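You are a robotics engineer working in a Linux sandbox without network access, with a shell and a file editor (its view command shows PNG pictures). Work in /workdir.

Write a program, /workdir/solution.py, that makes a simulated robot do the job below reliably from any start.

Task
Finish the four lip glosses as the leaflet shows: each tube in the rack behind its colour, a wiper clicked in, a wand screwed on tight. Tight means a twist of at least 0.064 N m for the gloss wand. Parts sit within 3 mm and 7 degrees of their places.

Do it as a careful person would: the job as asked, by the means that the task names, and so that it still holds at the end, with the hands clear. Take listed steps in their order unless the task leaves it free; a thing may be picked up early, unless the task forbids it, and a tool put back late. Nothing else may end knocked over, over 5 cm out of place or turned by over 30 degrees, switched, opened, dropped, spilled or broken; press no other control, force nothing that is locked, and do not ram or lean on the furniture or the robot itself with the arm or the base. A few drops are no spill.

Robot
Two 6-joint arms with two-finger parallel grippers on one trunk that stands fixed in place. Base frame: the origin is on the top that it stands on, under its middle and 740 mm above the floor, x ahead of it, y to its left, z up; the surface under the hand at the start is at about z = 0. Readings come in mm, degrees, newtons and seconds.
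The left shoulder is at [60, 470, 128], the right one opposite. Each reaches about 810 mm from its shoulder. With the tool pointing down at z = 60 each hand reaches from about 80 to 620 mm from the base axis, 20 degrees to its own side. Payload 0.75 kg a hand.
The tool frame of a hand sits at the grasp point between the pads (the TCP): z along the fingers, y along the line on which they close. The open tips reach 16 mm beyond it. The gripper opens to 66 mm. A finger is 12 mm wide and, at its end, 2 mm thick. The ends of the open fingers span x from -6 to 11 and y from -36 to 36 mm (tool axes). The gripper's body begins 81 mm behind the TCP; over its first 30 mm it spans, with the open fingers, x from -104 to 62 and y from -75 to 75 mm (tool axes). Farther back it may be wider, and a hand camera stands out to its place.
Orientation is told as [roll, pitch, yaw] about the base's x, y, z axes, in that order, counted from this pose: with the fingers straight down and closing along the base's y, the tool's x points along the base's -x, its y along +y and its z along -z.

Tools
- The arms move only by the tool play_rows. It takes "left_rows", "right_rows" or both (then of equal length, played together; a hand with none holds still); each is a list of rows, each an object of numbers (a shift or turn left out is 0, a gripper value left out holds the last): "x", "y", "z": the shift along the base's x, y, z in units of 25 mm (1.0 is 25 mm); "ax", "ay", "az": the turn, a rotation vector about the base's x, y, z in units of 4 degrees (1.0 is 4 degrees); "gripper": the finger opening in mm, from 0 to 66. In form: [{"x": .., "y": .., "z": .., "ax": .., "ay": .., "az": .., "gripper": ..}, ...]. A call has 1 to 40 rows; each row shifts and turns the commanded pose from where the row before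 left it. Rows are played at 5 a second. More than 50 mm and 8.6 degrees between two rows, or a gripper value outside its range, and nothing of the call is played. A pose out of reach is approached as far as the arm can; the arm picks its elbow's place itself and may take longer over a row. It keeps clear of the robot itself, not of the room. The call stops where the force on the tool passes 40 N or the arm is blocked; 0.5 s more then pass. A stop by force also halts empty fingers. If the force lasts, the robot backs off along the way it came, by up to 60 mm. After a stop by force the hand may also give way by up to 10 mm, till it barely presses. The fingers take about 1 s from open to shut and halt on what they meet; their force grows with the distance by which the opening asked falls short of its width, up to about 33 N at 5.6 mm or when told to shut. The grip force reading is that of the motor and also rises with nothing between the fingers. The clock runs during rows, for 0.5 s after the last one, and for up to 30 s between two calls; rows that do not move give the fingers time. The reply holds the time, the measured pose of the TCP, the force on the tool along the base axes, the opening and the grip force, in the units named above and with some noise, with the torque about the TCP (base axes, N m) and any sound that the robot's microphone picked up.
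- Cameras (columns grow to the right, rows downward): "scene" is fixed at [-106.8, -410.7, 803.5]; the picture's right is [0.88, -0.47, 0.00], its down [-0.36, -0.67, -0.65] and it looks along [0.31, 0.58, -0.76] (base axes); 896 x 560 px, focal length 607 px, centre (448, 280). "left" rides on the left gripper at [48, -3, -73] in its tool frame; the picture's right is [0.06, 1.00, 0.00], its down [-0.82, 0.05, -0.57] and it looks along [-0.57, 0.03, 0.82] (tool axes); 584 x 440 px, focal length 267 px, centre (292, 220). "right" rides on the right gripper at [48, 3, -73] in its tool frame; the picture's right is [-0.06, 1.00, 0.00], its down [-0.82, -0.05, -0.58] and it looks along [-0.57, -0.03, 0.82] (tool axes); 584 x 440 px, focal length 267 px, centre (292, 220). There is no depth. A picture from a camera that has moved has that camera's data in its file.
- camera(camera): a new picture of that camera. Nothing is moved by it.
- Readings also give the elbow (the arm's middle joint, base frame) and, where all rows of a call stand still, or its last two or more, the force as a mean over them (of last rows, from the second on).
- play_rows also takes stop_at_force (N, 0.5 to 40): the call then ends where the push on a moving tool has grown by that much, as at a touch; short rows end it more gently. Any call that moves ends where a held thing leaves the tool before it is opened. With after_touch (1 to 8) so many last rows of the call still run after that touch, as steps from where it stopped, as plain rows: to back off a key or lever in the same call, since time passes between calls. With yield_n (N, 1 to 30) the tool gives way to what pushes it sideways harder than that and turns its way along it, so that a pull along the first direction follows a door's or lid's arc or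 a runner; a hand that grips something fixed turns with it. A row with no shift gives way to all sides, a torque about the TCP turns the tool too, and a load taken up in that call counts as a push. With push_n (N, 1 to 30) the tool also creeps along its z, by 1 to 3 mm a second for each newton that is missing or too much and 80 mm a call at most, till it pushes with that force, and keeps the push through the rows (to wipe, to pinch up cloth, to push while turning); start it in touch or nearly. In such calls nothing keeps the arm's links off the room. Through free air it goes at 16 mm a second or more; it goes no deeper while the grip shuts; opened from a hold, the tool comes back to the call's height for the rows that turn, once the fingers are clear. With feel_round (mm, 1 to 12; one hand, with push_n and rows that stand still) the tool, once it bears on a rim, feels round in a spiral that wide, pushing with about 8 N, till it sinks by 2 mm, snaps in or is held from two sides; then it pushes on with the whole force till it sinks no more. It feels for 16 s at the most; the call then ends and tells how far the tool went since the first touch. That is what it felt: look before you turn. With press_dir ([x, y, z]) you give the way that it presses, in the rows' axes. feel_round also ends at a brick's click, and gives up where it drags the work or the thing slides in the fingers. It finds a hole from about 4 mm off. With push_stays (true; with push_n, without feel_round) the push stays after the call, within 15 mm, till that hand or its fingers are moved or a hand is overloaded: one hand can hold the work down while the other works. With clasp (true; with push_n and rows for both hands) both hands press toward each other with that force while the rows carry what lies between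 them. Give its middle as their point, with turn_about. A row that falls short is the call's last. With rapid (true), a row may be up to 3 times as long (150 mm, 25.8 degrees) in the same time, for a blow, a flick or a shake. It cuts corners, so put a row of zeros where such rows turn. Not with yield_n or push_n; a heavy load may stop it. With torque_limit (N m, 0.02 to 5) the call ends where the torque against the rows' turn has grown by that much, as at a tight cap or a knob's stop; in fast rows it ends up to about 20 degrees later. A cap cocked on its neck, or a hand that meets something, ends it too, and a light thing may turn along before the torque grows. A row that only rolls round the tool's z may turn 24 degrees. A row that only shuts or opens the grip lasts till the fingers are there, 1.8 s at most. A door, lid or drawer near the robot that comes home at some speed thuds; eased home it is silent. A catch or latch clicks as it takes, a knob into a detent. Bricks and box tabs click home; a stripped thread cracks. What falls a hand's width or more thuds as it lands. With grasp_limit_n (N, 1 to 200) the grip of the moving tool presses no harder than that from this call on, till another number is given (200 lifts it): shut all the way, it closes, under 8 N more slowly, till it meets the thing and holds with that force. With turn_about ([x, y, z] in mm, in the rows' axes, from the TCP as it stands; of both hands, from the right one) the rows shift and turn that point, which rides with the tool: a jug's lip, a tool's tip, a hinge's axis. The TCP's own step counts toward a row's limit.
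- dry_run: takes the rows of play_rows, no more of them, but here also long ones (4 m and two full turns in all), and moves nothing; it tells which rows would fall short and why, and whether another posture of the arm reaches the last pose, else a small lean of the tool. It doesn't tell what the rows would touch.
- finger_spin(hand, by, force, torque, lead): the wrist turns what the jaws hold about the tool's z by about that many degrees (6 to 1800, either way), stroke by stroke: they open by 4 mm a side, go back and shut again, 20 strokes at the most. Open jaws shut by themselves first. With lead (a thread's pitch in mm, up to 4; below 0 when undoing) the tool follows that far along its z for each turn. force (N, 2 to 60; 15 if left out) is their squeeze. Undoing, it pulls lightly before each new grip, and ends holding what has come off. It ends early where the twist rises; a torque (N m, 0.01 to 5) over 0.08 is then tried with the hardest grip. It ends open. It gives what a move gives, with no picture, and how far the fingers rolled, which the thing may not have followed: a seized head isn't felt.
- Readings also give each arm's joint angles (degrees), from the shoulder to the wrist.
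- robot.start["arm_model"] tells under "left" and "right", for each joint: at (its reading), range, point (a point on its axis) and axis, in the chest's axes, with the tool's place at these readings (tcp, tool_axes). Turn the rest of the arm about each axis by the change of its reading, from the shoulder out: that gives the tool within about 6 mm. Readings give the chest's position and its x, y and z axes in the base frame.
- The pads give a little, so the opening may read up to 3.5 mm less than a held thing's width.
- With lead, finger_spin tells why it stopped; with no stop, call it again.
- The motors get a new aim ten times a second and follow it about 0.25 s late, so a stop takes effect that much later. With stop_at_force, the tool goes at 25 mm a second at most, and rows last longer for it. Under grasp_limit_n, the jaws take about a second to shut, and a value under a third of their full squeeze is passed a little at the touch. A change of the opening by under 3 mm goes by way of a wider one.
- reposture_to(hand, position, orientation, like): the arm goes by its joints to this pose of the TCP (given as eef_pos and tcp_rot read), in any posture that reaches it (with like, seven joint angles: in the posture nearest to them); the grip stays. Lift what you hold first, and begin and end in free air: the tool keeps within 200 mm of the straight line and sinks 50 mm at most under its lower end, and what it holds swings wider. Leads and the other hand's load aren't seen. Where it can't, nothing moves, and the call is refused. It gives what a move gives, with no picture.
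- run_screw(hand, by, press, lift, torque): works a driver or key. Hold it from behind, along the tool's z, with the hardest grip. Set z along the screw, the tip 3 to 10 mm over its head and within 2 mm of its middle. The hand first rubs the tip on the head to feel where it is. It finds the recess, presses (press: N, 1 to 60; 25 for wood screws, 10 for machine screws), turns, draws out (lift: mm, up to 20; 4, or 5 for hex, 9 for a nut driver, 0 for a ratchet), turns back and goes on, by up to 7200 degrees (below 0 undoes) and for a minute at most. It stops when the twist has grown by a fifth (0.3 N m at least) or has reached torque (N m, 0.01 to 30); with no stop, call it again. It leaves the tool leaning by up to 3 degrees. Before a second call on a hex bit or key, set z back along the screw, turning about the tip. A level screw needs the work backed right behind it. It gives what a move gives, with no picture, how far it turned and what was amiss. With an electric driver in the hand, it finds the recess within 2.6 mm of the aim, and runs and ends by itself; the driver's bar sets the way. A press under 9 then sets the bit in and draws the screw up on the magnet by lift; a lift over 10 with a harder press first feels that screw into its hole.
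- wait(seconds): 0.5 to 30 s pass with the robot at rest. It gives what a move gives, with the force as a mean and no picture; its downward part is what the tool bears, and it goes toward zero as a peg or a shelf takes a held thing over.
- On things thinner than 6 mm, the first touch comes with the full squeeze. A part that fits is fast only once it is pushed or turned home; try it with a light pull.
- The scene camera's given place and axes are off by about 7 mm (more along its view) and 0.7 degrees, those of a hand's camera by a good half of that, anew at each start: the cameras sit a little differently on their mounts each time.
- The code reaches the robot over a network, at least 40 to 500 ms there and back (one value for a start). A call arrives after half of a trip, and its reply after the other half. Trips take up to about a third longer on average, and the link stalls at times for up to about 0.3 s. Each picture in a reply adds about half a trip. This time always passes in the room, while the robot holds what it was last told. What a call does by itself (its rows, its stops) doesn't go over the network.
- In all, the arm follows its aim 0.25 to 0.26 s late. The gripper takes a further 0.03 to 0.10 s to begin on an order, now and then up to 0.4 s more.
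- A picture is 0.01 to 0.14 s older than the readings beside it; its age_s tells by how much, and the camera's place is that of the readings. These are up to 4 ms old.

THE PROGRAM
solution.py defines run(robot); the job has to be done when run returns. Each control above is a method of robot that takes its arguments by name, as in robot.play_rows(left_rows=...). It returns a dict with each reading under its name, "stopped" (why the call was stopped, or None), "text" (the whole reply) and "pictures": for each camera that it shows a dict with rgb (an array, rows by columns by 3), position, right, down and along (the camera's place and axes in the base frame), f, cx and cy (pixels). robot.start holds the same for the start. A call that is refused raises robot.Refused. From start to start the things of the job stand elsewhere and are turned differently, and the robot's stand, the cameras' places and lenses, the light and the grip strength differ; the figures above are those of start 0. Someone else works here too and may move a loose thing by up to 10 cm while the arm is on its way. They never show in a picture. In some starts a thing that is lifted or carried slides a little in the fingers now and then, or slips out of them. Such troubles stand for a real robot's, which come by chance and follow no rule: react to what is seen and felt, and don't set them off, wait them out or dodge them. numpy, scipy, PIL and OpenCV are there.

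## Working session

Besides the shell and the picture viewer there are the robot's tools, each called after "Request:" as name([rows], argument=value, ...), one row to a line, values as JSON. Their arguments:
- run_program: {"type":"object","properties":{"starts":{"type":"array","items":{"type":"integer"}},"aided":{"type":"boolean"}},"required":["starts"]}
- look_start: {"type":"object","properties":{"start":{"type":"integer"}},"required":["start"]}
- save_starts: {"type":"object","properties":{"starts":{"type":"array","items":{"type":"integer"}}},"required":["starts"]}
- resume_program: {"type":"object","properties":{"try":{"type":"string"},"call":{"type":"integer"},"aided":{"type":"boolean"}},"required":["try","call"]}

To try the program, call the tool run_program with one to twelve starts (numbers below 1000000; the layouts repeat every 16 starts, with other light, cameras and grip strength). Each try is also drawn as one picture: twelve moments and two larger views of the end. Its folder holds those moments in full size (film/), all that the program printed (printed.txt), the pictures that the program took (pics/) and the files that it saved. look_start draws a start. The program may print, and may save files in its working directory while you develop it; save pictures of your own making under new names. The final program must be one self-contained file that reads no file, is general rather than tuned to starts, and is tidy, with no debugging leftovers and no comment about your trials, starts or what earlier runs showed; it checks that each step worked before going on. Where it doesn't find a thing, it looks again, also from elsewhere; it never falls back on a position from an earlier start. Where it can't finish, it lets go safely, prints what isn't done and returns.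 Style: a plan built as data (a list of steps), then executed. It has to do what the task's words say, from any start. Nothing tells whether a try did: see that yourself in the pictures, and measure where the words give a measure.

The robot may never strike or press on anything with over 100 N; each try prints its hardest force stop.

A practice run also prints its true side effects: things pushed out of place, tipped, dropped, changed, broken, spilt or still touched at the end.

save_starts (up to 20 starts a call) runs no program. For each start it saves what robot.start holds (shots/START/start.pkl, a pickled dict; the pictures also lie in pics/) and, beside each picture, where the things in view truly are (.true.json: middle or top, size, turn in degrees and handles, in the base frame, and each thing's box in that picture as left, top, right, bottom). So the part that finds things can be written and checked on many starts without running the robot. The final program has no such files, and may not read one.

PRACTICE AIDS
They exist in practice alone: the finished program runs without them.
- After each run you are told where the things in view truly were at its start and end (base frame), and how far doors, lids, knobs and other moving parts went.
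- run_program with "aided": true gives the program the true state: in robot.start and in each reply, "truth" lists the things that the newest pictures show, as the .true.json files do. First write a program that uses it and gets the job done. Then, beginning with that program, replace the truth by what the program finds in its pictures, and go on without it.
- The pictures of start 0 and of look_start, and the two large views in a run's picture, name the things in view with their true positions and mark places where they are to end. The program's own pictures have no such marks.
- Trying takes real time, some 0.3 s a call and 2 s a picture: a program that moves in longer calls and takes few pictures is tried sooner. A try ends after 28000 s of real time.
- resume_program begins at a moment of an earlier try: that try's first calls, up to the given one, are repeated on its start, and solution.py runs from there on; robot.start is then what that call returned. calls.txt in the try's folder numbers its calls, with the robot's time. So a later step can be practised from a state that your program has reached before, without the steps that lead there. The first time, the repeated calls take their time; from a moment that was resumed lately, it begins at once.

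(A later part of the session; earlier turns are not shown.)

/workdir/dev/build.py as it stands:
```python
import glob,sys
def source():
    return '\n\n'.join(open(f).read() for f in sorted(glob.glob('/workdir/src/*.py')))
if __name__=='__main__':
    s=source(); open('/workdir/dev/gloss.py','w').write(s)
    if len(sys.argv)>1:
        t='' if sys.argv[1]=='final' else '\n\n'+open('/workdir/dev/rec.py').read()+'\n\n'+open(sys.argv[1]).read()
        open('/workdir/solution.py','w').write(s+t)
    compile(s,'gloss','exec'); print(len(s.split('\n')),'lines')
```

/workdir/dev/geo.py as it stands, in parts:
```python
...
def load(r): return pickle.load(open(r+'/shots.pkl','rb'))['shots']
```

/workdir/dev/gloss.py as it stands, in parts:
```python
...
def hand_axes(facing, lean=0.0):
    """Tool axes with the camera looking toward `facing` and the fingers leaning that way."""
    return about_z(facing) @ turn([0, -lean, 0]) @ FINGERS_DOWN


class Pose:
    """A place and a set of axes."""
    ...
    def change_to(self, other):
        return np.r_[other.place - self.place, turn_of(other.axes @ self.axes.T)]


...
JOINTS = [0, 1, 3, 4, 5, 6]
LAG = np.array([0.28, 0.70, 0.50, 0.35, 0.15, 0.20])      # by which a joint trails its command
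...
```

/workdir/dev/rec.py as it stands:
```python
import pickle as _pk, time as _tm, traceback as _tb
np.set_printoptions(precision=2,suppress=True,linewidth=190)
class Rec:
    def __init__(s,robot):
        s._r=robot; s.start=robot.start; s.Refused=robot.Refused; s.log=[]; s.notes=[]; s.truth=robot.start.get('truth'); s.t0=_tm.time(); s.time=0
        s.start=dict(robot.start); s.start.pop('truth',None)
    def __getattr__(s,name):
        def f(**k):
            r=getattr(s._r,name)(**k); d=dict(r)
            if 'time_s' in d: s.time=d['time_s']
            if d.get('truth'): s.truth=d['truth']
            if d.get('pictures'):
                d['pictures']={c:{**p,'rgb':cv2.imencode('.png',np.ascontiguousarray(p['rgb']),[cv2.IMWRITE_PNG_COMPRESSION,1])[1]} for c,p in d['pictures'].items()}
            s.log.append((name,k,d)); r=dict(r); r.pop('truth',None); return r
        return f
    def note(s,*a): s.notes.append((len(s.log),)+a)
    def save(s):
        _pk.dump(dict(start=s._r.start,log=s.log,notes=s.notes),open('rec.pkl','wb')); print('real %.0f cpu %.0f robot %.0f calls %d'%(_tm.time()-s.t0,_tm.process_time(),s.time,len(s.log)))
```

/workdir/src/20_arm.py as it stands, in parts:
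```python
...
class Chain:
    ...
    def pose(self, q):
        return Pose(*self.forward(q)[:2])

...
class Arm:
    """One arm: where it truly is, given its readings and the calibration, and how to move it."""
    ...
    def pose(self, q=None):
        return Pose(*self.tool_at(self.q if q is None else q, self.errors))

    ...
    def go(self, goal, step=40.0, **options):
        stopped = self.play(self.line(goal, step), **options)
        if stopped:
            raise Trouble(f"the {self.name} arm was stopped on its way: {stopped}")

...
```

```bash
cd /workdir/dev; cat > t6.py <<'E'
from gloss import *
import pickle,sys
np.set_printoptions(precision=2,suppress=True,linewidth=200,floatmode='fixed',sign=' ')
D=pickle.load(open(sys.argv[1]+'/rec.pkl','rb'))
N=[n for n in D['notes'] if n[1]=='play']
for n in N[int(sys.argv[2]):int(sys.argv[3])]:
    _,_,h,q0,l0,path,q1,l1=n
    want=path[-1]-q0
    if abs(want).max()>10: print('BIG',h,q1.round(0),'last dir',np.sign(path[-1]-path[-2]),'err',q1-path[-1]); continue
    lead=np.where(abs(want)>1e-4,np.sign(want)*LAG,l0)
    print('want',want,'cmd',want+lead-l0,'got',q1-q0)
E
python t6.py ../runs/006_start3 0 60
```

```text
BIG left [ 14.00 -30.00 107.00   0.00 103.00  14.00] last dir [-1.00 -1.00  1.00 -1.00  1.00 -1.00] err [-0.89 -0.38 -0.70  0.30  0.60 -0.82]
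BIG right [ 14.00 -30.00 107.00   0.00 102.00  14.00] last dir [-1.00 -1.00  1.00 -1.00  1.00 -1.00] err [-0.63 -0.38 -0.43  0.35  0.52 -0.36]
BIG left [ 67.00  21.00  73.00   0.00  88.00 -10.00] last dir [ 1.00  1.00 -1.00 -1.00  1.00 -1.00] err [-0.52  1.20  0.06  0.38  0.02 -0.13]
want [ 0.33  1.26  0.00  0.00  0.00 -0.07] cmd [ 0.33  1.26  0.00  0.00  0.00 -0.07] got [ 0.51  1.15 -0.43 -0.11  0.39 -0.28]
want [ 0.00  0.39  0.00 -0.25  0.06  0.40] cmd [ 0.00  0.39  0.00 -0.36  0.08  0.80] got [ 0.04  0.29 -0.08 -0.24  0.05  0.15]
want [ 0.00  0.16  0.00 -0.09  0.10  0.29] cmd [ 0.00  0.16  0.00 -0.09  0.10  0.29] got [ 0.00  0.44 -0.07 -0.04  0.54  0.31]
want [ 0.00  0.00 -0.32 -0.05  0.00  0.00] cmd [ 0.00  0.00 -0.48 -0.05  0.00  0.00] got [ 0.01  0.03 -0.18 -0.14 -0.18  0.01]
want [ 0.00  0.00 -0.18  0.00  0.22  0.00] cmd [ 0.00  0.00 -0.18  0.00  0.22  0.00] got [ 0.00 -0.04  0.02  0.02 -0.08  0.00]
want [ 0.00  0.00 -0.15  0.00  0.24  0.00] cmd [ 0.00  0.00 -0.15  0.00  0.24  0.00] got [-0.01  0.02 -0.32  0.02  0.20  0.09]
want [ 0.00  0.07  0.00  0.00  0.21 -0.13] cmd [ 0.00  0.09  0.00  0.00  0.21 -0.43] got [ 0.03  0.03 -0.18  0.05  0.47  0.03]
want [ 0.00  0.00  2.21 -0.05 -2.58 -0.12] cmd [ 0.00  0.00  3.21 -0.05 -2.88 -0.12] got [ 0.01  0.08  2.22 -0.03 -2.71  0.01]
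want [ 0.00 -2.66  3.90  0.00 -4.17 -0.12] cmd [ 0.00 -3.98  3.90  0.00 -4.17 -0.12] got [-0.03 -2.53  3.88 -0.02 -4.19 -0.13]
want [ 0.00 -0.11  0.00  0.00  0.00  0.00] cmd [ 0.00 -0.11  0.00  0.00  0.00  0.00] got [ 0.00 -0.08 -0.03 -0.02  0.21  0.00]
want [ 0.00  0.00  0.00  0.00 -0.13  0.00] cmd [ 0.00  0.00  0.00  0.00 -0.13  0.00] got [ 0.01 -0.03  0.03 -0.00  0.00  0.01]
want [ 0.00  0.00  0.00  0.00 -0.16  0.00] cmd [ 0.00  0.00  0.00  0.00 -0.16  0.00] got [ 0.00 -0.17 -0.02  0.02 -0.51 -0.10]
want [ 0.00  0.00  0.32  0.00  0.00  0.09] cmd [ 0.00  0.00  0.32  0.00  0.00  0.39] got [ 0.03 -0.09  0.35 -0.02 -0.16  0.03]
want [ 0.00  0.00  0.11  0.00  0.00  0.09] cmd [ 0.00  0.00  0.11  0.00  0.00  0.09] got [ 0.00 -0.05  0.07 -0.00 -0.02  0.00]
BIG left [ 45.00  -4.00 103.00  -1.00  81.00  43.00] last dir [-1.00 -1.00  1.00  1.00  1.00  1.00] err [ 0.51 -0.32 -0.66 -0.65  1.16  0.66]
want [-0.52  0.00  4.91  0.65 -6.55 -0.67] cmd [-0.52  0.00  4.91  0.65 -6.55 -1.07] got [-0.44 -0.20  5.30  0.50 -6.64 -0.52]
want [ 0.00 -0.09  0.00  0.04 -0.44 -0.05] cmd [ 0.00 -0.09  0.00  0.04 -0.44 -0.05] got [ 0.02 -0.09 -0.02  0.03 -0.45  0.01]
want [ 0.00  1.70  0.00  0.00  0.00  0.00] cmd [ 0.00  3.10  0.00  0.00  0.00  0.00] got [-0.08  2.19  0.19  0.26 -0.31 -0.13]
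want [-0.11 -0.69  0.05  0.00  0.00 -0.16] cmd [-0.18 -2.09  0.05  0.00  0.00 -0.16] got [-0.07 -0.85  0.04  0.10  0.32 -0.10]
want [-0.10  0.00  0.19  0.00 -0.56 -0.15] cmd [-0.10  0.00  0.19  0.00 -0.56 -0.15] got [-0.02  0.09 -0.18 -0.28 -0.21 -0.05]
want [ 0.00  0.00  0.28  0.15 -0.22  0.00] cmd [ 0.00  0.00  0.28  0.15 -0.22  0.00] got [-0.02 -0.07  0.05  0.01 -0.26  0.07]
want [ 0.00  0.00  0.27  0.17  0.00 -0.09] cmd [ 0.00  0.00  0.27  0.17  0.00 -0.09] got [ 0.03 -0.25  0.59  0.52 -0.38 -0.02]
want [-0.26  0.00  0.00  0.00 -0.05 -0.40] cmd [-0.26  0.00  0.00  0.00 -0.05 -0.40] got [-0.29 -0.12  0.04  0.02 -0.06 -0.39]
want [ 0.00  0.00  0.12  0.00 -0.21 -0.05] cmd [ 0.00  0.00  0.16  0.00 -0.21 -0.05] got [-0.05 -0.05  0.22  0.07 -0.09 -0.07]
BIG left [73.00 20.00 73.00 -0.00 88.00 14.00] last dir [ 1.00  1.00 -1.00 -1.00  1.00 -1.00] err [-0.42  1.17 -0.79 -0.15  0.28 -0.62]
want [ 0.50  1.87  0.00  0.00  0.66  0.70] cmd [ 0.50  1.87  0.00  0.00  0.66  1.10] got [ 0.42  1.44 -0.05 -0.06  0.38  0.51]
want [ 0.11  0.47  0.00  0.00  0.32  0.23] cmd [ 0.11  0.47  0.00  0.00  0.32  0.23] got [ 0.09  0.35  0.10 -0.07  0.08  0.09]
want [ 0.05  0.06  0.00  0.00  0.14  0.17] cmd [ 0.05  0.06  0.00  0.00  0.14  0.17] got [ 0.09  0.06  0.00 -0.04  0.06  0.59]
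want [ 0.00  0.00  0.00  0.00  0.08 -0.38] cmd [ 0.00  0.00  0.00  0.00  0.08 -0.78] got [ 0.21  0.10 -0.02 -0.12  0.26 -0.09]
want [ 0.00  0.00 -0.13 -0.31  0.00 -0.07] cmd [ 0.00  0.00 -0.15 -0.48  0.00 -0.07] got [-0.02 -0.10  0.22 -0.23 -0.16 -0.11]
want [ 0.00  0.00 -0.19 -0.05  0.00  0.00] cmd [ 0.00  0.00 -0.19 -0.05  0.00  0.00] got [-0.00  0.05 -0.05  0.02  0.10 -0.01]
want [ 0.00  0.00 -0.23 -0.07  0.00  0.00] cmd [ 0.00  0.00 -0.23 -0.07  0.00  0.00] got [ 0.06  0.07 -0.10 -0.14  0.27  0.05]
want [ 0.00 -2.55  5.57  0.00 -6.73  0.00] cmd [ 0.00 -3.83  6.57  0.00 -6.93  0.00] got [-0.04 -2.58  5.85 -0.02 -6.89 -0.31]
want [ 0.00 -0.15  0.00  0.00 -0.17  0.40] cmd [ 0.00 -0.15  0.00  0.00 -0.17  0.80] got [-0.01 -0.28  0.00  0.02 -0.03  0.19]
want [ 0.00  0.00  0.20  0.00 -0.36  0.21] cmd [ 0.00  0.00  0.20  0.00 -0.36  0.21] got [ 0.03 -0.05  0.08 -0.03 -0.12  0.13]
want [ 0.00  0.00  0.20  0.00 -0.34  0.11] cmd [ 0.00  0.00  0.20  0.00 -0.34  0.11] got [-0.00 -0.01  0.30  0.02 -0.61  0.30]
want [ 0.00 -0.14  0.12  0.00  0.00 -0.19] cmd [ 0.00 -0.20  0.12  0.00  0.00 -0.59] got [-0.01 -0.27  0.38 -0.03 -0.21 -0.01]
want [ 0.00 -0.04  0.00  0.00 -0.09 -0.19] cmd [ 0.00 -0.04  0.00  0.00 -0.09 -0.19] got [-0.00 -0.09  0.10  0.00 -0.01 -0.10]
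want [ 0.00  0.00  0.00  0.00 -0.19 -0.09] cmd [ 0.00  0.00  0.00  0.00 -0.19 -0.09] got [ 0.02  0.01 -0.03 -0.05 -0.17  0.03]
BIG left [ 67.00   7.00  91.00   1.00  83.00   7.00] last dir [-1.00 -1.00  1.00  1.00  1.00 -1.00] err [-0.44 -0.45  0.44  0.80 -0.09 -0.43]
want [ 0.00  0.00  4.02  0.00 -5.30 -0.12] cmd [ 0.00  0.00  4.02  0.00 -5.60 -0.12] got [-0.06 -0.06  3.29  0.02 -4.84 -0.13]
want [ 0.00  0.00  0.84  0.06 -0.63 -0.13] cmd [ 0.00  0.00  0.84  0.08 -0.63 -0.13] got [ 0.02 -0.04  0.89 -0.02 -1.05  0.01]
want [ 0.00  0.00  0.00  0.05  0.35 -0.13] cmd [ 0.00  0.00  0.00  0.05  0.65 -0.13] got [-0.02 -0.01 -0.04  0.25  0.42 -0.17]
want [-0.10  0.00  0.00  0.00  0.00 -0.12] cmd [-0.15  0.00  0.00  0.00  0.00 -0.12] got [-0.00  0.03 -0.02  0.03  0.19 -0.20]
want [-0.11  0.00  0.00  0.00 -0.18  0.00] cmd [-0.11  0.00  0.00  0.00 -0.48  0.00] got [ 0.00  0.00  0.02 -0.02 -0.22 -0.10]
want [-0.10  0.00  0.00  0.00  0.00  0.17] cmd [-0.10  0.00  0.00  0.00  0.00  0.48] got [-0.11 -0.00  0.02  0.01  0.08  0.09]
want [ 0.00  0.00  0.00  0.00 -0.10  0.08] cmd [ 0.00  0.00  0.00  0.00 -0.10  0.08] got [-0.06 -0.06  0.12  0.09 -0.17 -0.08]
want [ 0.00  0.00  1.90  0.00 -2.49  0.07] cmd [ 0.00  0.00  2.06  0.00 -2.49  0.07] got [ 0.03 -0.08  1.85 -0.06 -2.28  0.40]
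want [ 0.00  0.00  0.17  0.00 -0.38 -0.32] cmd [ 0.00  0.00  0.17  0.00 -0.38 -0.72] got [-0.03  0.09  0.29 -0.03 -0.67 -0.14]
want [ 0.00 -0.20  0.09  0.12  0.00 -0.26] cmd [ 0.00 -0.33  0.09  0.14  0.00 -0.26] got [-0.02  0.04 -0.03  0.02  0.10 -0.33]
want [ 0.00 -0.14  0.00  0.14  0.00  0.00] cmd [ 0.00 -0.14  0.00  0.14  0.00  0.00] got [-0.01 -0.02  0.02  0.00 -0.01 -0.01]
want [ 0.00 -0.15  0.00  0.15  0.00  0.00] cmd [ 0.00 -0.15  0.00  0.15  0.00  0.00] got [-0.04 -0.30  0.15  0.27 -0.28 -0.12]
want [ 0.00  0.00  0.09  0.00  0.00  0.00] cmd [ 0.00  0.00  0.12  0.00  0.00  0.00] got [-0.02 -0.02 -0.00  0.01  0.12 -0.02]
BIG left [ 44.00 -10.00 112.00  18.00  66.00 -57.00] last dir [-1.00 -1.00  1.00  1.00 -1.00 -1.00] err [-0.27  0.10 -0.69  0.78  0.84 -0.05]
want [ 0.00  0.00  4.82  0.48 -6.03 -1.87] cmd [ 0.00  0.00  4.82  0.48 -6.03 -1.87] got [-0.24 -0.21  5.11  0.90 -5.98 -2.38]
want [ 0.00  0.00  0.00  0.17 -0.34 -0.10] cmd [ 0.00  0.00  0.00  0.17 -0.34 -0.10] got [-0.02  0.02  0.05 -0.02 -0.51 -0.03]
want [ 0.00  0.00  0.07  0.29  0.00 -0.19] cmd [ 0.00  0.00  0.12  0.29  0.00 -0.19] got [ 0.02 -0.02  0.03 -0.02 -0.24  0.03]
```

```bash
cd /workdir/dev; cat > e2.py <<'E'
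def run(robot):
    r=Rec(robot)
    try:
        A={h:Arm(r,h) for h in('left','right')}
        for a in A.values(): a.go(Pose([280,a.side*200,200],hand_axes(-30*a.side)))
        Q={h:a.q.copy() for h,a in A.items()}
        def step(d,pre=None,still=1):
            k={}
            for h,a in A.items():
                rows=[]
                for e in ([d] if pre is None else pre):
                    c=a.chain.pose(Q[h]).change_to(a.chain.pose(Q[h]+e)); Q[h]=Q[h]+e
                    rows.append(dict(zip(("x", "y", "z", "ax", "ay", "az"),(c/[25,25,25,4,4,4]).tolist())))
                k[h+'_rows']=rows+[{'x':0.}]*still
            rep=r.play_rows(**k)
            r.note('step',d,{h:Q[h].copy() for h in Q},rep)
        I=np.eye(6)
        for i in range(5): step(0*I[0])
        for j,s in((0,.1),(1,.15),(2,.15),(3,.12),(4,.1)):
            step(I[j]*2)
            for i in range(8): step(I[j]*s)
            for i in range(3): step(0*I[0])
            for i in range(18): step(-I[j]*s)
    except Exception: _tb.print_exc()
    finally: r.save()
E
python build.py e2.py
```

```text
322 lines
```

Request:
run_program(starts=[3], aided=true)

```text
start 3: the program ran to its end; ended at 189 s after 157 calls; force stops 0; side effects: none; picture: runs/007_start3/film.png
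truly, at the start (base frame, mm): filling rack middle [297.0, 11.0, 14.0], turned 56.0 degrees; pink gloss tube middle [329.0, 247.0, 35.0], turned -94.0 degrees; orange gloss tube middle [337.0, 355.0, 35.0], turned -94.0 degrees; red gloss tube middle [325.0, 193.0, 35.0], turned -94.0 degrees; purple gloss tube middle [333.0, 301.0, 35.0], turned -94.0 degrees; gloss wand middle [275.0, -164.0, 52.0], turned 90.0 degrees; white wiper middle [233.0, 309.0, 21.0], turned 86.0 degrees; gloss wand middle [275.0, -218.0, 52.0], turned 90.0 degrees; white wiper middle [229.0, 255.0, 21.0], turned 86.0 degrees; gloss wand middle [275.0, -272.0, 52.0], turned 90.0 degrees; white wiper middle [225.0, 201.0, 21.0], turned 86.0 degrees; gloss wand middle [322.0, -381.0, 12.0], turned 92.0 degrees; wand tray middle [295.0, -245.0, 28.0], turned -90.0 degrees; tube tray middle [286.0, 277.0, 11.0], turned -94.0 degrees; gloss leaflet middle [559.0, 17.0, 133.0], turned -90.0 degrees
truly, at the end (base frame, mm): filling rack middle [297.0, 11.0, 14.0], turned 56.0 degrees; pink gloss tube middle [329.0, 247.0, 35.0], turned -94.0 degrees; orange gloss tube middle [337.0, 355.0, 35.0], turned -94.0 degrees; red gloss tube middle [325.0, 193.0, 35.0], turned -94.0 degrees; purple gloss tube middle [333.0, 301.0, 35.0], turned -94.0 degrees; white wiper middle [254.0, 371.0, 11.0], turned 118.0 degrees; gloss wand middle [275.0, -164.0, 52.0], turned 90.0 degrees; white wiper middle [233.0, 309.0, 21.0], turned 86.0 degrees; gloss wand middle [275.0, -218.0, 52.0], turned 90.0 degrees; white wiper middle [229.0, 255.0, 21.0], turned 86.0 degrees; gloss wand middle [275.0, -272.0, 52.0], turned 90.0 degrees; white wiper middle [225.0, 201.0, 21.0], turned 86.0 degrees; gloss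 wand middle [322.0, -381.0, 12.0], turned 92.0 degrees; wand tray middle [295.0, -245.0, 28.0], turned -90.0 degrees; tube tray middle [286.0, 277.0, 11.0], turned -94.0 degrees; gloss leaflet middle [559.0, 17.0, 133.0], turned -90.0 degrees
real 186 cpu 1 robot 189 calls 157
```

```bash
cd /workdir/dev; cat > t7.py <<'E'
from gloss import *
import pickle,sys,glob
np.set_printoptions(precision=1,suppress=True,linewidth=200,floatmode='fixed',sign=' ')
D=pickle.load(open(sorted(glob.glob('../runs/*'))[-1]+'/rec.pkl','rb'))
N=[n for n in D['notes'] if n[1]=='step']
f=lambda v:' '.join('%4.1f'%x if abs(x)>.01 else '   .' for x in v)
last=None
for n in N:
    _,_,d,Q,rep=n
    cur={h:(np.array(rep[h+'_joint angles'])[JOINTS],np.array(rep[h+'_eef_pos'])) for h in Q}
    if last: print('j%d %5.2f'%(abs(d).argmax(),d.sum()),*['| '+f(cur[h][0]-last[h][0])+' :'+f(cur[h][1]-last[h][1]) for h in Q])
    last=cur
E
python t7.py
```

```text
j0  0.00 |    .    .    .    .    .    . :-0.1  0.2  0.1 |    . -0.1    .    .    .    . :-0.2 -0.1    .
j0  0.00 | -0.1    .  0.1    .    .    . :-0.1  0.1 -0.1 |    .    .    .    .    .    . :-0.1 -0.1    .
j0  0.00 |    . -0.1    .    .    .    . :   .  0.1    . |    .    .    .    .    .    . :   . -0.1    .
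j0  0.00 |    .    .    .    .    .    . :   .  0.1    . |    .    .  0.1    .    .    . :-0.1 -0.1 -0.1
j0  2.00 |  1.6    .    .    .    . -0.1 :-7.7 -5.8 -0.1 |  1.5    .    .  0.1 -0.1 -0.1 :-7.3  6.1  0.1
j0  0.10 |    .    .    .    .    .    . :-0.1    .  0.1 |    . -0.1  0.1    . -0.1    . :-0.2 -0.1    .
j0  0.10 |  0.2    .    .    .    .    . :-0.9 -0.7  0.1 |  0.2    .    .    .    .    . :-0.8  0.5 -0.3
j0  0.10 |  0.1 -0.1  0.1    .    .    . :-0.1 -0.2    . |    .    .    .    .    .    . :-0.2 -0.1    .
j0  0.10 |    .    .    .    .    .    . :-0.2 -0.1    . |    . -0.1  0.1    .    .    . :-0.1    . -0.1
j0  0.10 |  0.2    .    .    . -0.1    . :-1.1 -0.8  0.1 |  0.1    .    .  0.1  0.2    . :-1.3 -0.1  0.2
j0  0.10 |    .    .    .    .    .    . :   .    .    . |  0.2    .    .    .  0.2    . :-1.4  0.6 -0.1
j0  0.10 |  0.1    .  0.1    . -0.2    . :   . -0.5 -0.3 |  0.1    .    .    . -0.2    . : 0.2  0.4    .
j0  0.10 |    .    .    .    .    .    . :-0.2    . -0.2 |  0.2    .    . -0.2 -0.1    . :-0.5  0.9  0.3
j0  0.00 |  0.1 -0.1    .    .    .    . :-0.2  0.1    . |    .    .    .    .    .    . :-0.1 -0.1    .
j0  0.00 |    .    .  0.1    .    .    . :-0.1  0.1    . |    .    .    .    .    .    . :-0.1    .    .
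j0  0.00 |    .    .    .    .    .    . :-0.2    . -0.1 |    . -0.1  0.1    .    .    . :-0.1    .    .
j0 -0.10 |    .    .    .    .  0.1    . :-0.4  0.1    . |    .    .    .    .    .    . :-0.1    .    .
j0 -0.10 |    .    .    .    .    .    . :-0.1    .    . |    .    .    .    .    . -0.1 :-0.1    .    .
j0 -0.10 |    .    .    .    .    .    . :   .  0.1  0.1 |    .    .    .    . -0.1    . : 0.1  0.2    .
j0 -0.10 |    .    .    .    .    .    . :   .  0.1    . |    .    .    .    .    .    . :   .    .    .
j0 -0.10 |    . -0.1    .    .    . -0.1 :-0.1  0.1    . |    .    .    .    .    .    . :   . -0.1    .
j0 -0.10 |    .    .  0.1    .    .    . :   .    .    . |    .    .  0.1  0.1    .    . :   . -0.1    .
j0 -0.10 |    .    .    .    .    .    . :   .  0.1    . | -0.2 -0.1    .  0.1  0.2    . : 0.4 -1.6 -0.2
j0 -0.10 | -0.1    .    .    .    .    . : 0.6  0.3  0.2 | -0.2    .    .    .    .    . : 0.9 -0.7  0.3
j0 -0.10 |    .    .    .    .    .    . :   .  0.1  0.1 |    .    .    .    .    .    . :   .    .  0.1
j0 -0.10 | -0.1    .    .    .    .    . : 0.5  0.4  0.1 | -0.2    . -0.1    .    . -0.1 : 0.8 -0.7 -0.1
j0 -0.10 |    .    .    .    .    .    . :   .    .  0.1 |    .    .    .    .  0.1    . :   .    .  0.1
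j0 -0.10 |    . -0.1    .    .    .    . :   .  0.2 -0.2 |    .    .    . -0.3    .    . : 0.8 -0.5    .
j0 -0.10 | -0.1    .    .    .    .    . : 0.5  0.3  0.1 | -0.1    .    .    .    .    . : 0.3 -0.2  0.1
j0 -0.10 | -0.1    .    .    .    .    . : 0.5  0.5  0.2 |    .    .    .    . -0.1    . : 0.2 -0.3 -0.1
j0 -0.10 | -0.3    .    .    .    .    . : 1.2  1.0    . | -0.3    .    .  0.1    .    . : 1.2 -0.3  0.3
j0 -0.10 | -0.1    .    . -0.1    .    . : 0.6  0.4    . |    .    .    .    .    .    . :   .    .    .
j0 -0.10 | -0.2    .    .    .    .    . : 0.8  0.9  0.1 | -0.3    .    .  0.1 -0.1    . : 1.1 -0.7  0.2
j0 -0.10 | -0.2    .    .    .    .    . : 1.1  0.7    . |    .    .    .    .    .    . :   . -0.1    .
j1  2.00 |    .  1.2    .    .  0.1    . : 0.9 -0.9 -7.2 | -0.1  1.0    .    . -0.1    . : 1.4  1.0 -6.3
j1  0.15 | -0.1  0.2    .    .    .    . : 0.5 -0.1 -1.5 |    .  0.4    .    .  0.2    . :-0.3 -0.2 -2.6
j1  0.15 |    .  0.1    .    . -0.2 -0.1 : 0.2 -0.4 -0.7 |    .  0.2  0.1    . -0.1    . : 0.5  0.3 -1.1
j1  0.15 |    .  0.3    .    .    .    . : 0.3 -0.5 -1.7 |    .  0.1    .    . -0.2    . : 0.4  0.3 -0.7
j1  0.15 |    .    .    .    .  0.1    . :-0.3  0.4 -0.2 |    .    .    .    .    .    . :   . -0.1 -0.2
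j1  0.15 |    .  0.1    .    .  0.1    . :-0.1  0.3 -0.6 |    .  0.4    .    .  0.3    . :-0.5 -0.5 -2.3
j1  0.15 |    .  0.1    .    .    .    . :-0.1  0.2 -0.3 |    .    .    .    . -0.1    . : 0.2  0.2 -0.1
j1  0.15 |    .  0.1  0.1    . -0.1    . : 0.4 -0.6 -1.0 |    .  0.1    .    .    .    . : 0.2  0.3 -0.8
j1  0.15 |    .  0.1    .    . -0.1    . : 0.1    . -0.5 |    .  0.4    .    . -0.1    . : 0.8  0.3 -2.8
j0  0.00 |    .    .    .    .    .    . :   .  0.2 -0.4 |    .    .    .    .    .    . : 0.1    .    .
j0  0.00 |    .    .    .    .    .    . :-0.1  0.1 -0.2 |    .    .    .    .    .    . :   .    . -0.1
j0  0.00 |    .    .  0.1    .    .    . :   .    . -0.2 |    .    .    .    .    .    . :   .    .    .
j1 -0.15 |    .    .    .    .    .    . :   .  0.1 -0.1 |    .  0.1    .    .  0.1    . :-0.1 -0.1    .
j1 -0.15 |    .  0.1    .    .  0.2    . :-0.2  0.4 -0.1 |    .    .    .    .  0.1    . :-0.2 -0.4    .
j1 -0.15 |    .    .    .    .    .    . : 0.1  0.1    . |    .    .    .    .  0.3    . :-0.5 -0.8  0.2
j1 -0.15 |    .    .    .    . -0.2    . : 0.3 -0.5 -0.1 | -0.1 -0.1    .    . -0.1 -0.1 : 0.4    .  0.1
j1 -0.15 |    .    .    .    .    .    . : 0.1  0.1    . |    .    .    .    .    .    . : 0.1    .  0.1
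j1 -0.15 |    .    .    .    .  0.1    . :-0.3  0.4  0.1 |    .    .    .    . -0.3    . : 0.6  0.7  0.6
j1 -0.15 |    . -0.1    .    .  0.2    . :-0.4  0.4  0.1 |    . -0.1    .    .  0.1    . :-0.1 -0.2  0.1
j1 -0.15 |    .    .    .    . -0.1    . : 0.4 -0.4  0.1 |    .    .    .    .    .    . :   .    .  0.2
j1 -0.15 |    .    .    .    .    .    . :-0.1    .  0.2 |    . -0.3    .    .    .    . :-0.4 -0.2  1.7
j1 -0.15 |    .    . -0.1    .  0.2    . :-0.4  0.4  0.4 |    .    .    .    .    .    . :   .    .  0.1
j1 -0.15 | -0.1 -0.4    .  0.3 -0.3    . :-0.2 -1.1  2.4 |    . -0.2    .    . -0.1    . :   .    .  1.5
j1 -0.15 |    . -0.2    .    .  0.1    . :-0.4  0.7  1.5 |    .    .    .    .  0.3    . :-0.6 -0.7 -0.1
j1 -0.15 |    .    .    .    .    .    . :   .  0.1  0.1 |    . -0.2 -0.1    .  0.2    . :-0.2 -0.5  1.2
j1 -0.15 |    . -0.1    .    .  0.1    . :-0.1  0.1  0.2 |    . -0.4    .    . -0.4    . : 0.3  0.6  2.2
j1 -0.15 |    . -0.2    .    .    .    . :-0.1  0.1  1.3 |    . -0.2    .    .    .    . :-0.1 -0.1  1.3
j1 -0.15 |    . -0.2    .    .    .    . :-0.3  0.4  1.4 |    .    .    .    .    .    . :-0.1 -0.1  0.1
j1 -0.15 |    . -0.1    .    .  0.1    . :-0.2  0.2  0.3 |    . -0.3    .    . -0.2    . : 0.4  0.2  1.9
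j1 -0.15 |    .    .    .    .    .    . : 0.2    .  0.3 |    .    .  0.1    .  0.1    . :-0.3 -0.3  0.2
j2  2.00 |    . -0.3  1.5 -0.1 -0.1    . :-3.8  5.0 -6.1 | -0.1 -0.2  1.7    .    .    . :-4.5 -5.5 -7.6
j2  0.15 |    .    .    .    .    .    . :-0.1  0.1 -0.1 |    . -0.1    .    .    .    . :-0.1 -0.1 -0.1
j2  0.15 |    .    .  0.1    .    .    . : 0.1  0.5 -0.5 |    .    .  0.4    . -0.2    . :-0.7 -1.1 -1.8
j2  0.15 |    .    .  0.5    . -0.2    . :-1.3  1.0 -2.0 |    .    .    . -0.1  0.1    . : 0.1 -0.7 -0.2
j2  0.15 |    . -0.1    .    .  0.1    . :-0.2  0.4    . |    .    .  0.1    .    .    . :-0.1 -0.1    .
j2  0.15 |    .    .    .    .    .    . :-0.1  0.1 -0.1 |    .    .  0.3  0.1    .    . :-1.3 -0.6 -1.5
j2  0.15 |    .    .  0.3    .    .    . :-0.7  1.0 -1.4 |    .    .    .    .    .    . :   . -0.1    .
j2  0.15 |    .    .  0.1    .  0.1    . :-0.3  0.5 -0.1 |    .    .  0.1 -0.1    .    . : 0.2 -0.5 -0.4
j2  0.15 |    .    .  0.2    .    .    . :-0.6  0.5 -0.9 |    . -0.1  0.3  0.1    .    . :-1.5 -1.2 -1.3
j0  0.00 | -0.1 -0.1    .    .    .    . :-0.1  0.2 -0.1 |    .    .  0.1    .    .    . :-0.1    . -0.1
j0  0.00 |    .    .    .    .    .    . :   .  0.1    . |    .    .    .    .    .    . :-0.1 -0.1    .
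j0  0.00 |    .    .  0.1    .    .    . :-0.1  0.1 -0.1 |    .    .    .    .    .    . :   . -0.1    .
j2 -0.15 |    .    .    .    .    .    . :   .  0.1    . |    . -0.1    .    .  0.2    . :-0.2 -0.4    .
j2 -0.15 |    .    .    .    .  0.1    . :-0.1  0.3  0.1 |    .    .    .    .    .    . :   .    .  0.1
j2 -0.15 |    .    .    .    .    .    . : 0.1 -0.1  0.2 |    .    .    .  0.1    .    . :   .    .  0.1
j2 -0.15 |    .    . -0.1    .    .    . : 0.1    .  0.1 |    .    . -0.1    .    .    . :   .  0.2  0.2
j2 -0.15 |    .    .    .    . -0.4    . : 0.9 -1.1  0.1 |    .    .    .    . -0.3    . : 0.8  0.8  0.1
j2 -0.15 |    .    .    .    .    .    . : 0.1    .  0.2 |    .    .    .    .    .    . : 0.1  0.1  0.2
j2 -0.15 |    .    . -0.4    .  0.4    . : 0.3 -0.2  2.1 |    .    . -0.4    .  0.3    . : 0.1  0.5  2.0
j2 -0.15 |    .    . -0.1    . -0.1    . : 0.3 -0.3  0.2 |    .    . -0.3    .  0.2    . : 0.3  0.4  1.4
j2 -0.15 |    .    .    .    .    .    . : 0.1 -0.1  0.3 |    .    .    .    . -0.3    . : 1.1  1.0  0.2
j2 -0.15 |    .    . -0.2    .    .    . : 0.5 -1.1  1.0 |    .    . -0.1    .    .    . :   . -0.1  0.2
j2 -0.15 |    .    . -0.4    .  0.1    . : 0.8 -0.8  2.0 |    .    . -0.2    .  0.1 -0.1 : 0.1  0.5  1.1
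j2 -0.15 |    . -0.1    .    . -0.2    . : 0.6 -0.6  0.2 |    .    . -0.2    .  0.2    . : 0.4  0.3  1.3
j2 -0.15 |    .    . -0.1    .    .    . : 0.1 -0.1  0.2 |    .    . -0.1    . -0.4    . : 0.8  1.1  0.2
j2 -0.15 |    .    . -0.1    .  0.1    . : 0.1 -0.3  0.7 |    .    . -0.1    .  0.1    . : 0.3  0.3  0.7
j2 -0.15 |    .    . -0.1    . -0.1    . : 0.5 -0.5  0.6 |    .    . -0.3    .  0.2    . : 0.5  0.5  1.7
j2 -0.15 |    .    . -0.1    .    .    . : 0.2 -0.2  0.3 |    .    . -0.5    .  0.3    . : 0.5  0.7  2.1
j2 -0.15 |    .    . -0.5    .  0.2    . : 0.8 -0.9  2.5 |    .    .    .  0.1    .    . :-0.1  0.2  0.2
j2 -0.15 |    .    .    .    . -0.3    . : 0.9 -1.0  0.2 |    .    .    .    . -0.3    . : 0.9  0.9  0.2
j3  2.00 |    .    .    .  1.9    .    . :-5.1 -4.2  0.4 |    .    . -0.1  1.6  0.1    . :-4.6  3.2  0.8
j3  0.12 |    .    . -0.1    .  0.1    . :-0.1    .  0.2 |    .    . -0.3    .  0.1    . : 0.5  0.7  0.9
j3  0.12 |    .    .    .  0.3    .    . :-0.9 -0.8  0.1 |    .    .    .  0.6 -0.1  0.1 :-1.2  1.4  0.3
j3  0.12 |    .    .    .    .    .    . :   . -0.1  0.2 |    .    .    .    .    .    . :   .    .  0.1
j3  0.12 |    .    . -0.1    .  0.1    . :   .  0.1  0.2 | -0.1    .    .  0.1 -0.1    . :-0.2  0.6  0.2
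j3  0.12 |    .    .    .  0.3    .    . :-0.8 -0.8  0.2 |    .    .    .    .    .    . :   .    .  0.1
j3  0.12 |    .    . -0.1    .  0.1    . : 0.3 -0.3  0.8 |    .    .    .    .    .    . :-0.1 -0.1  0.1
j3  0.12 |    .    . -0.1    .    .    . : 0.1    .  0.2 |    .    .    .    .    .    . : 0.1  0.1    .
j3  0.12 |    .    .    .    .    .    . : 0.1 -0.1  0.1 |    .    .    .  0.2  0.1    . :-0.7  0.5    .
j0  0.00 |    .    .    .    .    .    . :   . -0.1  0.1 |    .    .    .    .    .    . :   .  0.1    .
j0  0.00 |    .    . -0.1  0.1    .    . :-0.2    .  0.1 |  0.1    .    .    .    .    . :-0.1    .    .
j0  0.00 |    .    .    .    .    .    . :   . -0.1  0.1 |    .    .    .    .    .    . :   .    .    .
j3 -0.12 |    .    .    .    .    .    . : 0.1 -0.1  0.1 |    .    .    .    .    .    . :   .    . -0.1
j3 -0.12 |    .    .    .    .    .    . :   . -0.1  0.1 |    .    .    .    .    .    . :-0.1    .    .
j3 -0.12 |    .    .    .    .    .    . :   .    .    . |    .    .    .    .    .    . :   .    .    .
j3 -0.12 |    .    .    .    . -0.1    . :   .    .    . |    .    .    .    .    .    . :   .    .    .
j3 -0.12 |    .    .    .    .    .    . :   .  0.1    . |    .    .    . -0.2 -0.2    . : 1.0 -0.2 -0.2
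j3 -0.12 |    .    .    .    .    .    . :   .    .    . | -0.1    .    .    .    .    . : 0.1    .    .
j3 -0.12 |    .    .    . -0.5  0.1    . : 1.2  1.1  0.1 |    .    .    . -0.1    .    . : 0.3 -0.3  0.1
j3 -0.12 |    .    .    .    .    .    . :   .    .    . |    .    .    .    .    .    . : 0.1    .    .
j3 -0.12 |    .    .    .    .  0.1    . :-0.2  0.3    . |    .    .    . -0.1  0.2    . :-0.1 -0.4 -0.1
j3 -0.12 |    .    .    .    .    .    . :   .    .  0.1 |    .    .    . -0.2 -0.1    . : 0.7 -0.6  0.2
j3 -0.12 |    .    .    . -0.5 -0.1    . : 1.6  0.8 -0.3 |    .    .    . -0.1  0.1    . : 0.1 -0.3  0.1
j3 -0.12 |    .    .    .    .    .    . :   . -0.1  0.1 |    .    .    . -0.3 -0.3    . : 1.4    .    .
j3 -0.12 |    .    .    .    . -0.2    . : 0.4 -0.4    . |    .    .    .    .    .    . :   . -0.1 -0.1
j3 -0.12 |    .    .    .    .    .    . :   .  0.1 -0.1 |    .    .    . -0.2    .    . : 0.4 -0.4 -0.1
j3 -0.12 |    .    .    . -0.4    .    . : 1.3  0.8  0.2 |    .    .    .    .    .    . : 0.1    . -0.1
j3 -0.12 |    .    .    .    .    .    . :   .  0.1 -0.1 |    .    .    . -0.1    .    . : 0.5    . -0.1
j3 -0.12 |    .    .    .    .    .    . :   .    .    . |    .    .    .    .    .    . :   . -0.1    .
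j3 -0.12 |    .    .    .    .    .    . :   .    .    . |    .    .    .    .    .    . :   . -0.1    .
j4  2.00 |    .    .    . -0.4  2.1    . :-3.4  6.6  0.4 |    .    .  0.1 -0.4  1.8    . :-2.7 -6.0 -0.1
j4  0.10 |    .    .    .    .    .    . :   . -0.1    . |    . -0.1    .    .    .    . :-0.1 -0.1 -0.1
j4  0.10 |    .    .    .    .    .    . :   .    .  0.1 |    .    .    .    .    .    . :-0.1 -0.1 -0.1
j4  0.10 |    .    .    .    .    .    . :   .  0.1    . |    .    .    .    .  0.4    . :-1.0 -1.4  0.3
j4  0.10 |    .    .    .    .    .    . :-0.1  0.1    . |    .    .    .    .    .    . :-0.1 -0.1    .
j4  0.10 |    .    .    .    .  0.7    . :-1.5  1.7  0.2 |    .    .  0.1    .  0.2    . :-0.3 -0.4    .
j4  0.10 |    .    .    .    .    .    . :   . -0.1  0.1 |    .    .    . -0.1    .    . :-0.2  0.1 -0.2
j4  0.10 |    .    .    .    .    .    . : 0.1 -0.1    . |    .    .    .    .    .    . :-0.1 -0.1    .
j4  0.10 |    .    .    .    .    .    . :   .    .    . |    .    .    .    .  0.5    . :-1.1 -1.6  0.1
j0  0.00 |    .    .    .    .    .    . :   .    .    . |    .    .    .    .    .    . :   .    .    .
j0  0.00 |    .    .    .    .    .    . :   . -0.1  0.1 |    .    .    .    .    .    . :   .    .  0.1
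j0  0.00 |    .    . -0.1    .    .    . :   .    .    . |    .    .    .    .    .    . : 0.1  0.1    .
j4 -0.10 |    .    .    .    .  0.1    . :-0.2  0.2    . |    .    .    .    .    .    . :   .    .    .
j4 -0.10 |    .    .    .    .    .    . :   . -0.1  0.1 |    .    .    .  0.1 -0.4    . : 0.4  1.2    .
j4 -0.10 |    .    .    .    .    .    . : 0.1    .  0.1 |    .    .    .    .    .    . :   .    .    .
j4 -0.10 |    .    .    .    . -0.3    . : 0.4 -0.6 -0.2 |    .    .    .    .  0.1    . :   .    .  0.1
j4 -0.10 |    .    .    .    .    .    . : 0.1    .    . |    .    . -0.1    .    .    . : 0.1    .  0.1
j4 -0.10 |    .    .    .    .    .    . :   .    .    . |    .    .    . -0.1 -0.3    . : 1.2  0.5    .
j4 -0.10 |    .    .    .    . -0.3    . : 0.9 -0.9 -0.3 |    .    .    .    .    .    . :   .    .    .
j4 -0.10 |    .    .    .    . -0.2    . : 0.5 -0.5    . |    .    .    .    .    .    . :   .  0.1    .
j4 -0.10 |    .    .    .    .    .    . :   .    . -0.1 |    .    .    .    . -0.4    . : 0.5  1.2 -0.1
j4 -0.10 |    .    .    .    .    .    . :   .    .    . |    .    .    .  0.1    .    . :   .  0.1  0.1
j4 -0.10 |    .    .    .    .    .    . :-0.1    .  0.2 |    .    .    .    .    .    . :   .    .    .
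j4 -0.10 |    .    .    .    .    .    . :   .    .    . |    .    .    .    .    .    . :   .  0.1  0.1
j4 -0.10 |    .    .    .    . -0.2    . : 0.3 -0.4    . |    .    . -0.1    .    .    . : 0.1    .  0.1
j4 -0.10 |    .    .    .    . -0.3    . : 0.6 -0.9    . |    .    .    .  0.1 -0.2    . : 0.1  0.9    .
j4 -0.10 |    .    .    .    .    .    . :   .  0.1    . |    .    .    .    .    .    . : 0.1    .  0.1
j4 -0.10 |    .    .    .    .    .    . :   .    .    . |    .    .    .    .    .    . :   .  0.1    .
j4 -0.10 |    .    .    .    .    .    . :   .    .    . |    .    .    .    . -0.1    . : 0.3  0.4    .
j4 -0.10 |    .    .    .    . -0.3    . : 0.7 -0.8    . |    .    .    . -0.2 -0.3    . : 1.2  0.2 -0.3
```

```bash
cd /workdir/dev; cat > e3.py <<'E'
def run(robot):
    r=Rec(robot)
    try:
        A={h:Arm(r,h) for h in('left','right')}
        for a in A.values(): a.go(Pose([280,a.side*200,200],hand_axes(-30*a.side)))
        def step(tag,rows,**k):
            rep=r.play_rows(left_rows=rows+[{'x':0.}],right_rows=rows+[{'x':0.}],**k); r.note('step',tag,rep)
        step('start',[{'z':-.4}])
        for i in range(8): step('tiny',[{'z':-.0004}])
        for i in range(10): step('z.3',[{'z':-.012}])
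        for i in range(5):
            step('+z20',[{'z':.8}]); step('-z20',[{'z':-.8}])
        for i in range(5):
            step('+z20/5',[{'z':.16}]*5); step('-z20/5',[{'z':-.16}]*5)
        for i in range(4):
            step('+z20',[{'z':.16}]*5); step('-z20/20',[{'z':-.04}]*20)
        for i in range(10): step('x.3',[{'x':.012}])
        for i in range(10): step('ay.1',[{'ay':.025}])
    except Exception: _tb.print_exc()
    finally: r.save()
E
python build.py e3.py
```

```text
322 lines
```

Request:
run_program(starts=[3], aided=true)

```text
start 3: the program ran to its end; ended at 111 s after 69 calls; force stops 0; side effects: none; picture: runs/008_start3/film.png
truly, at the start (base frame, mm): filling rack middle [297.0, 11.0, 14.0], turned 56.0 degrees; pink gloss tube middle [329.0, 247.0, 35.0], turned -94.0 degrees; orange gloss tube middle [337.0, 355.0, 35.0], turned -94.0 degrees; red gloss tube middle [325.0, 193.0, 35.0], turned -94.0 degrees; purple gloss tube middle [333.0, 301.0, 35.0], turned -94.0 degrees; gloss wand middle [275.0, -164.0, 52.0], turned 90.0 degrees; white wiper middle [233.0, 309.0, 21.0], turned 86.0 degrees; gloss wand middle [275.0, -218.0, 52.0], turned 90.0 degrees; white wiper middle [229.0, 255.0, 21.0], turned 86.0 degrees; gloss wand middle [275.0, -272.0, 52.0], turned 90.0 degrees; white wiper middle [225.0, 201.0, 21.0], turned 86.0 degrees; gloss wand middle [322.0, -381.0, 12.0], turned 92.0 degrees; wand tray middle [295.0, -245.0, 28.0], turned -90.0 degrees; tube tray middle [286.0, 277.0, 11.0], turned -94.0 degrees; gloss leaflet middle [559.0, 17.0, 133.0], turned -90.0 degrees
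truly, at the end (base frame, mm): filling rack middle [297.0, 11.0, 14.0], turned 56.0 degrees; pink gloss tube middle [329.0, 247.0, 35.0], turned -94.0 degrees; orange gloss tube middle [337.0, 355.0, 35.0], turned -94.0 degrees; red gloss tube middle [325.0, 193.0, 35.0], turned -94.0 degrees; purple gloss tube middle [333.0, 301.0, 35.0], turned -94.0 degrees; white wiper middle [254.0, 371.0, 11.0], turned 118.0 degrees; gloss wand middle [275.0, -164.0, 52.0], turned 90.0 degrees; white wiper middle [233.0, 309.0, 21.0], turned 86.0 degrees; gloss wand middle [275.0, -218.0, 52.0], turned 90.0 degrees; white wiper middle [229.0, 255.0, 21.0], turned 86.0 degrees; gloss wand middle [275.0, -272.0, 52.0], turned 90.0 degrees; white wiper middle [225.0, 201.0, 21.0], turned 86.0 degrees; gloss wand middle [322.0, -381.0, 12.0], turned 92.0 degrees; wand tray middle [295.0, -245.0, 28.0], turned -90.0 degrees; tube tray middle [286.0, 277.0, 11.0], turned -94.0 degrees; gloss leaflet middle [559.0, 17.0, 133.0], turned -90.0 degrees
real 116 cpu 1 robot 111 calls 69
```

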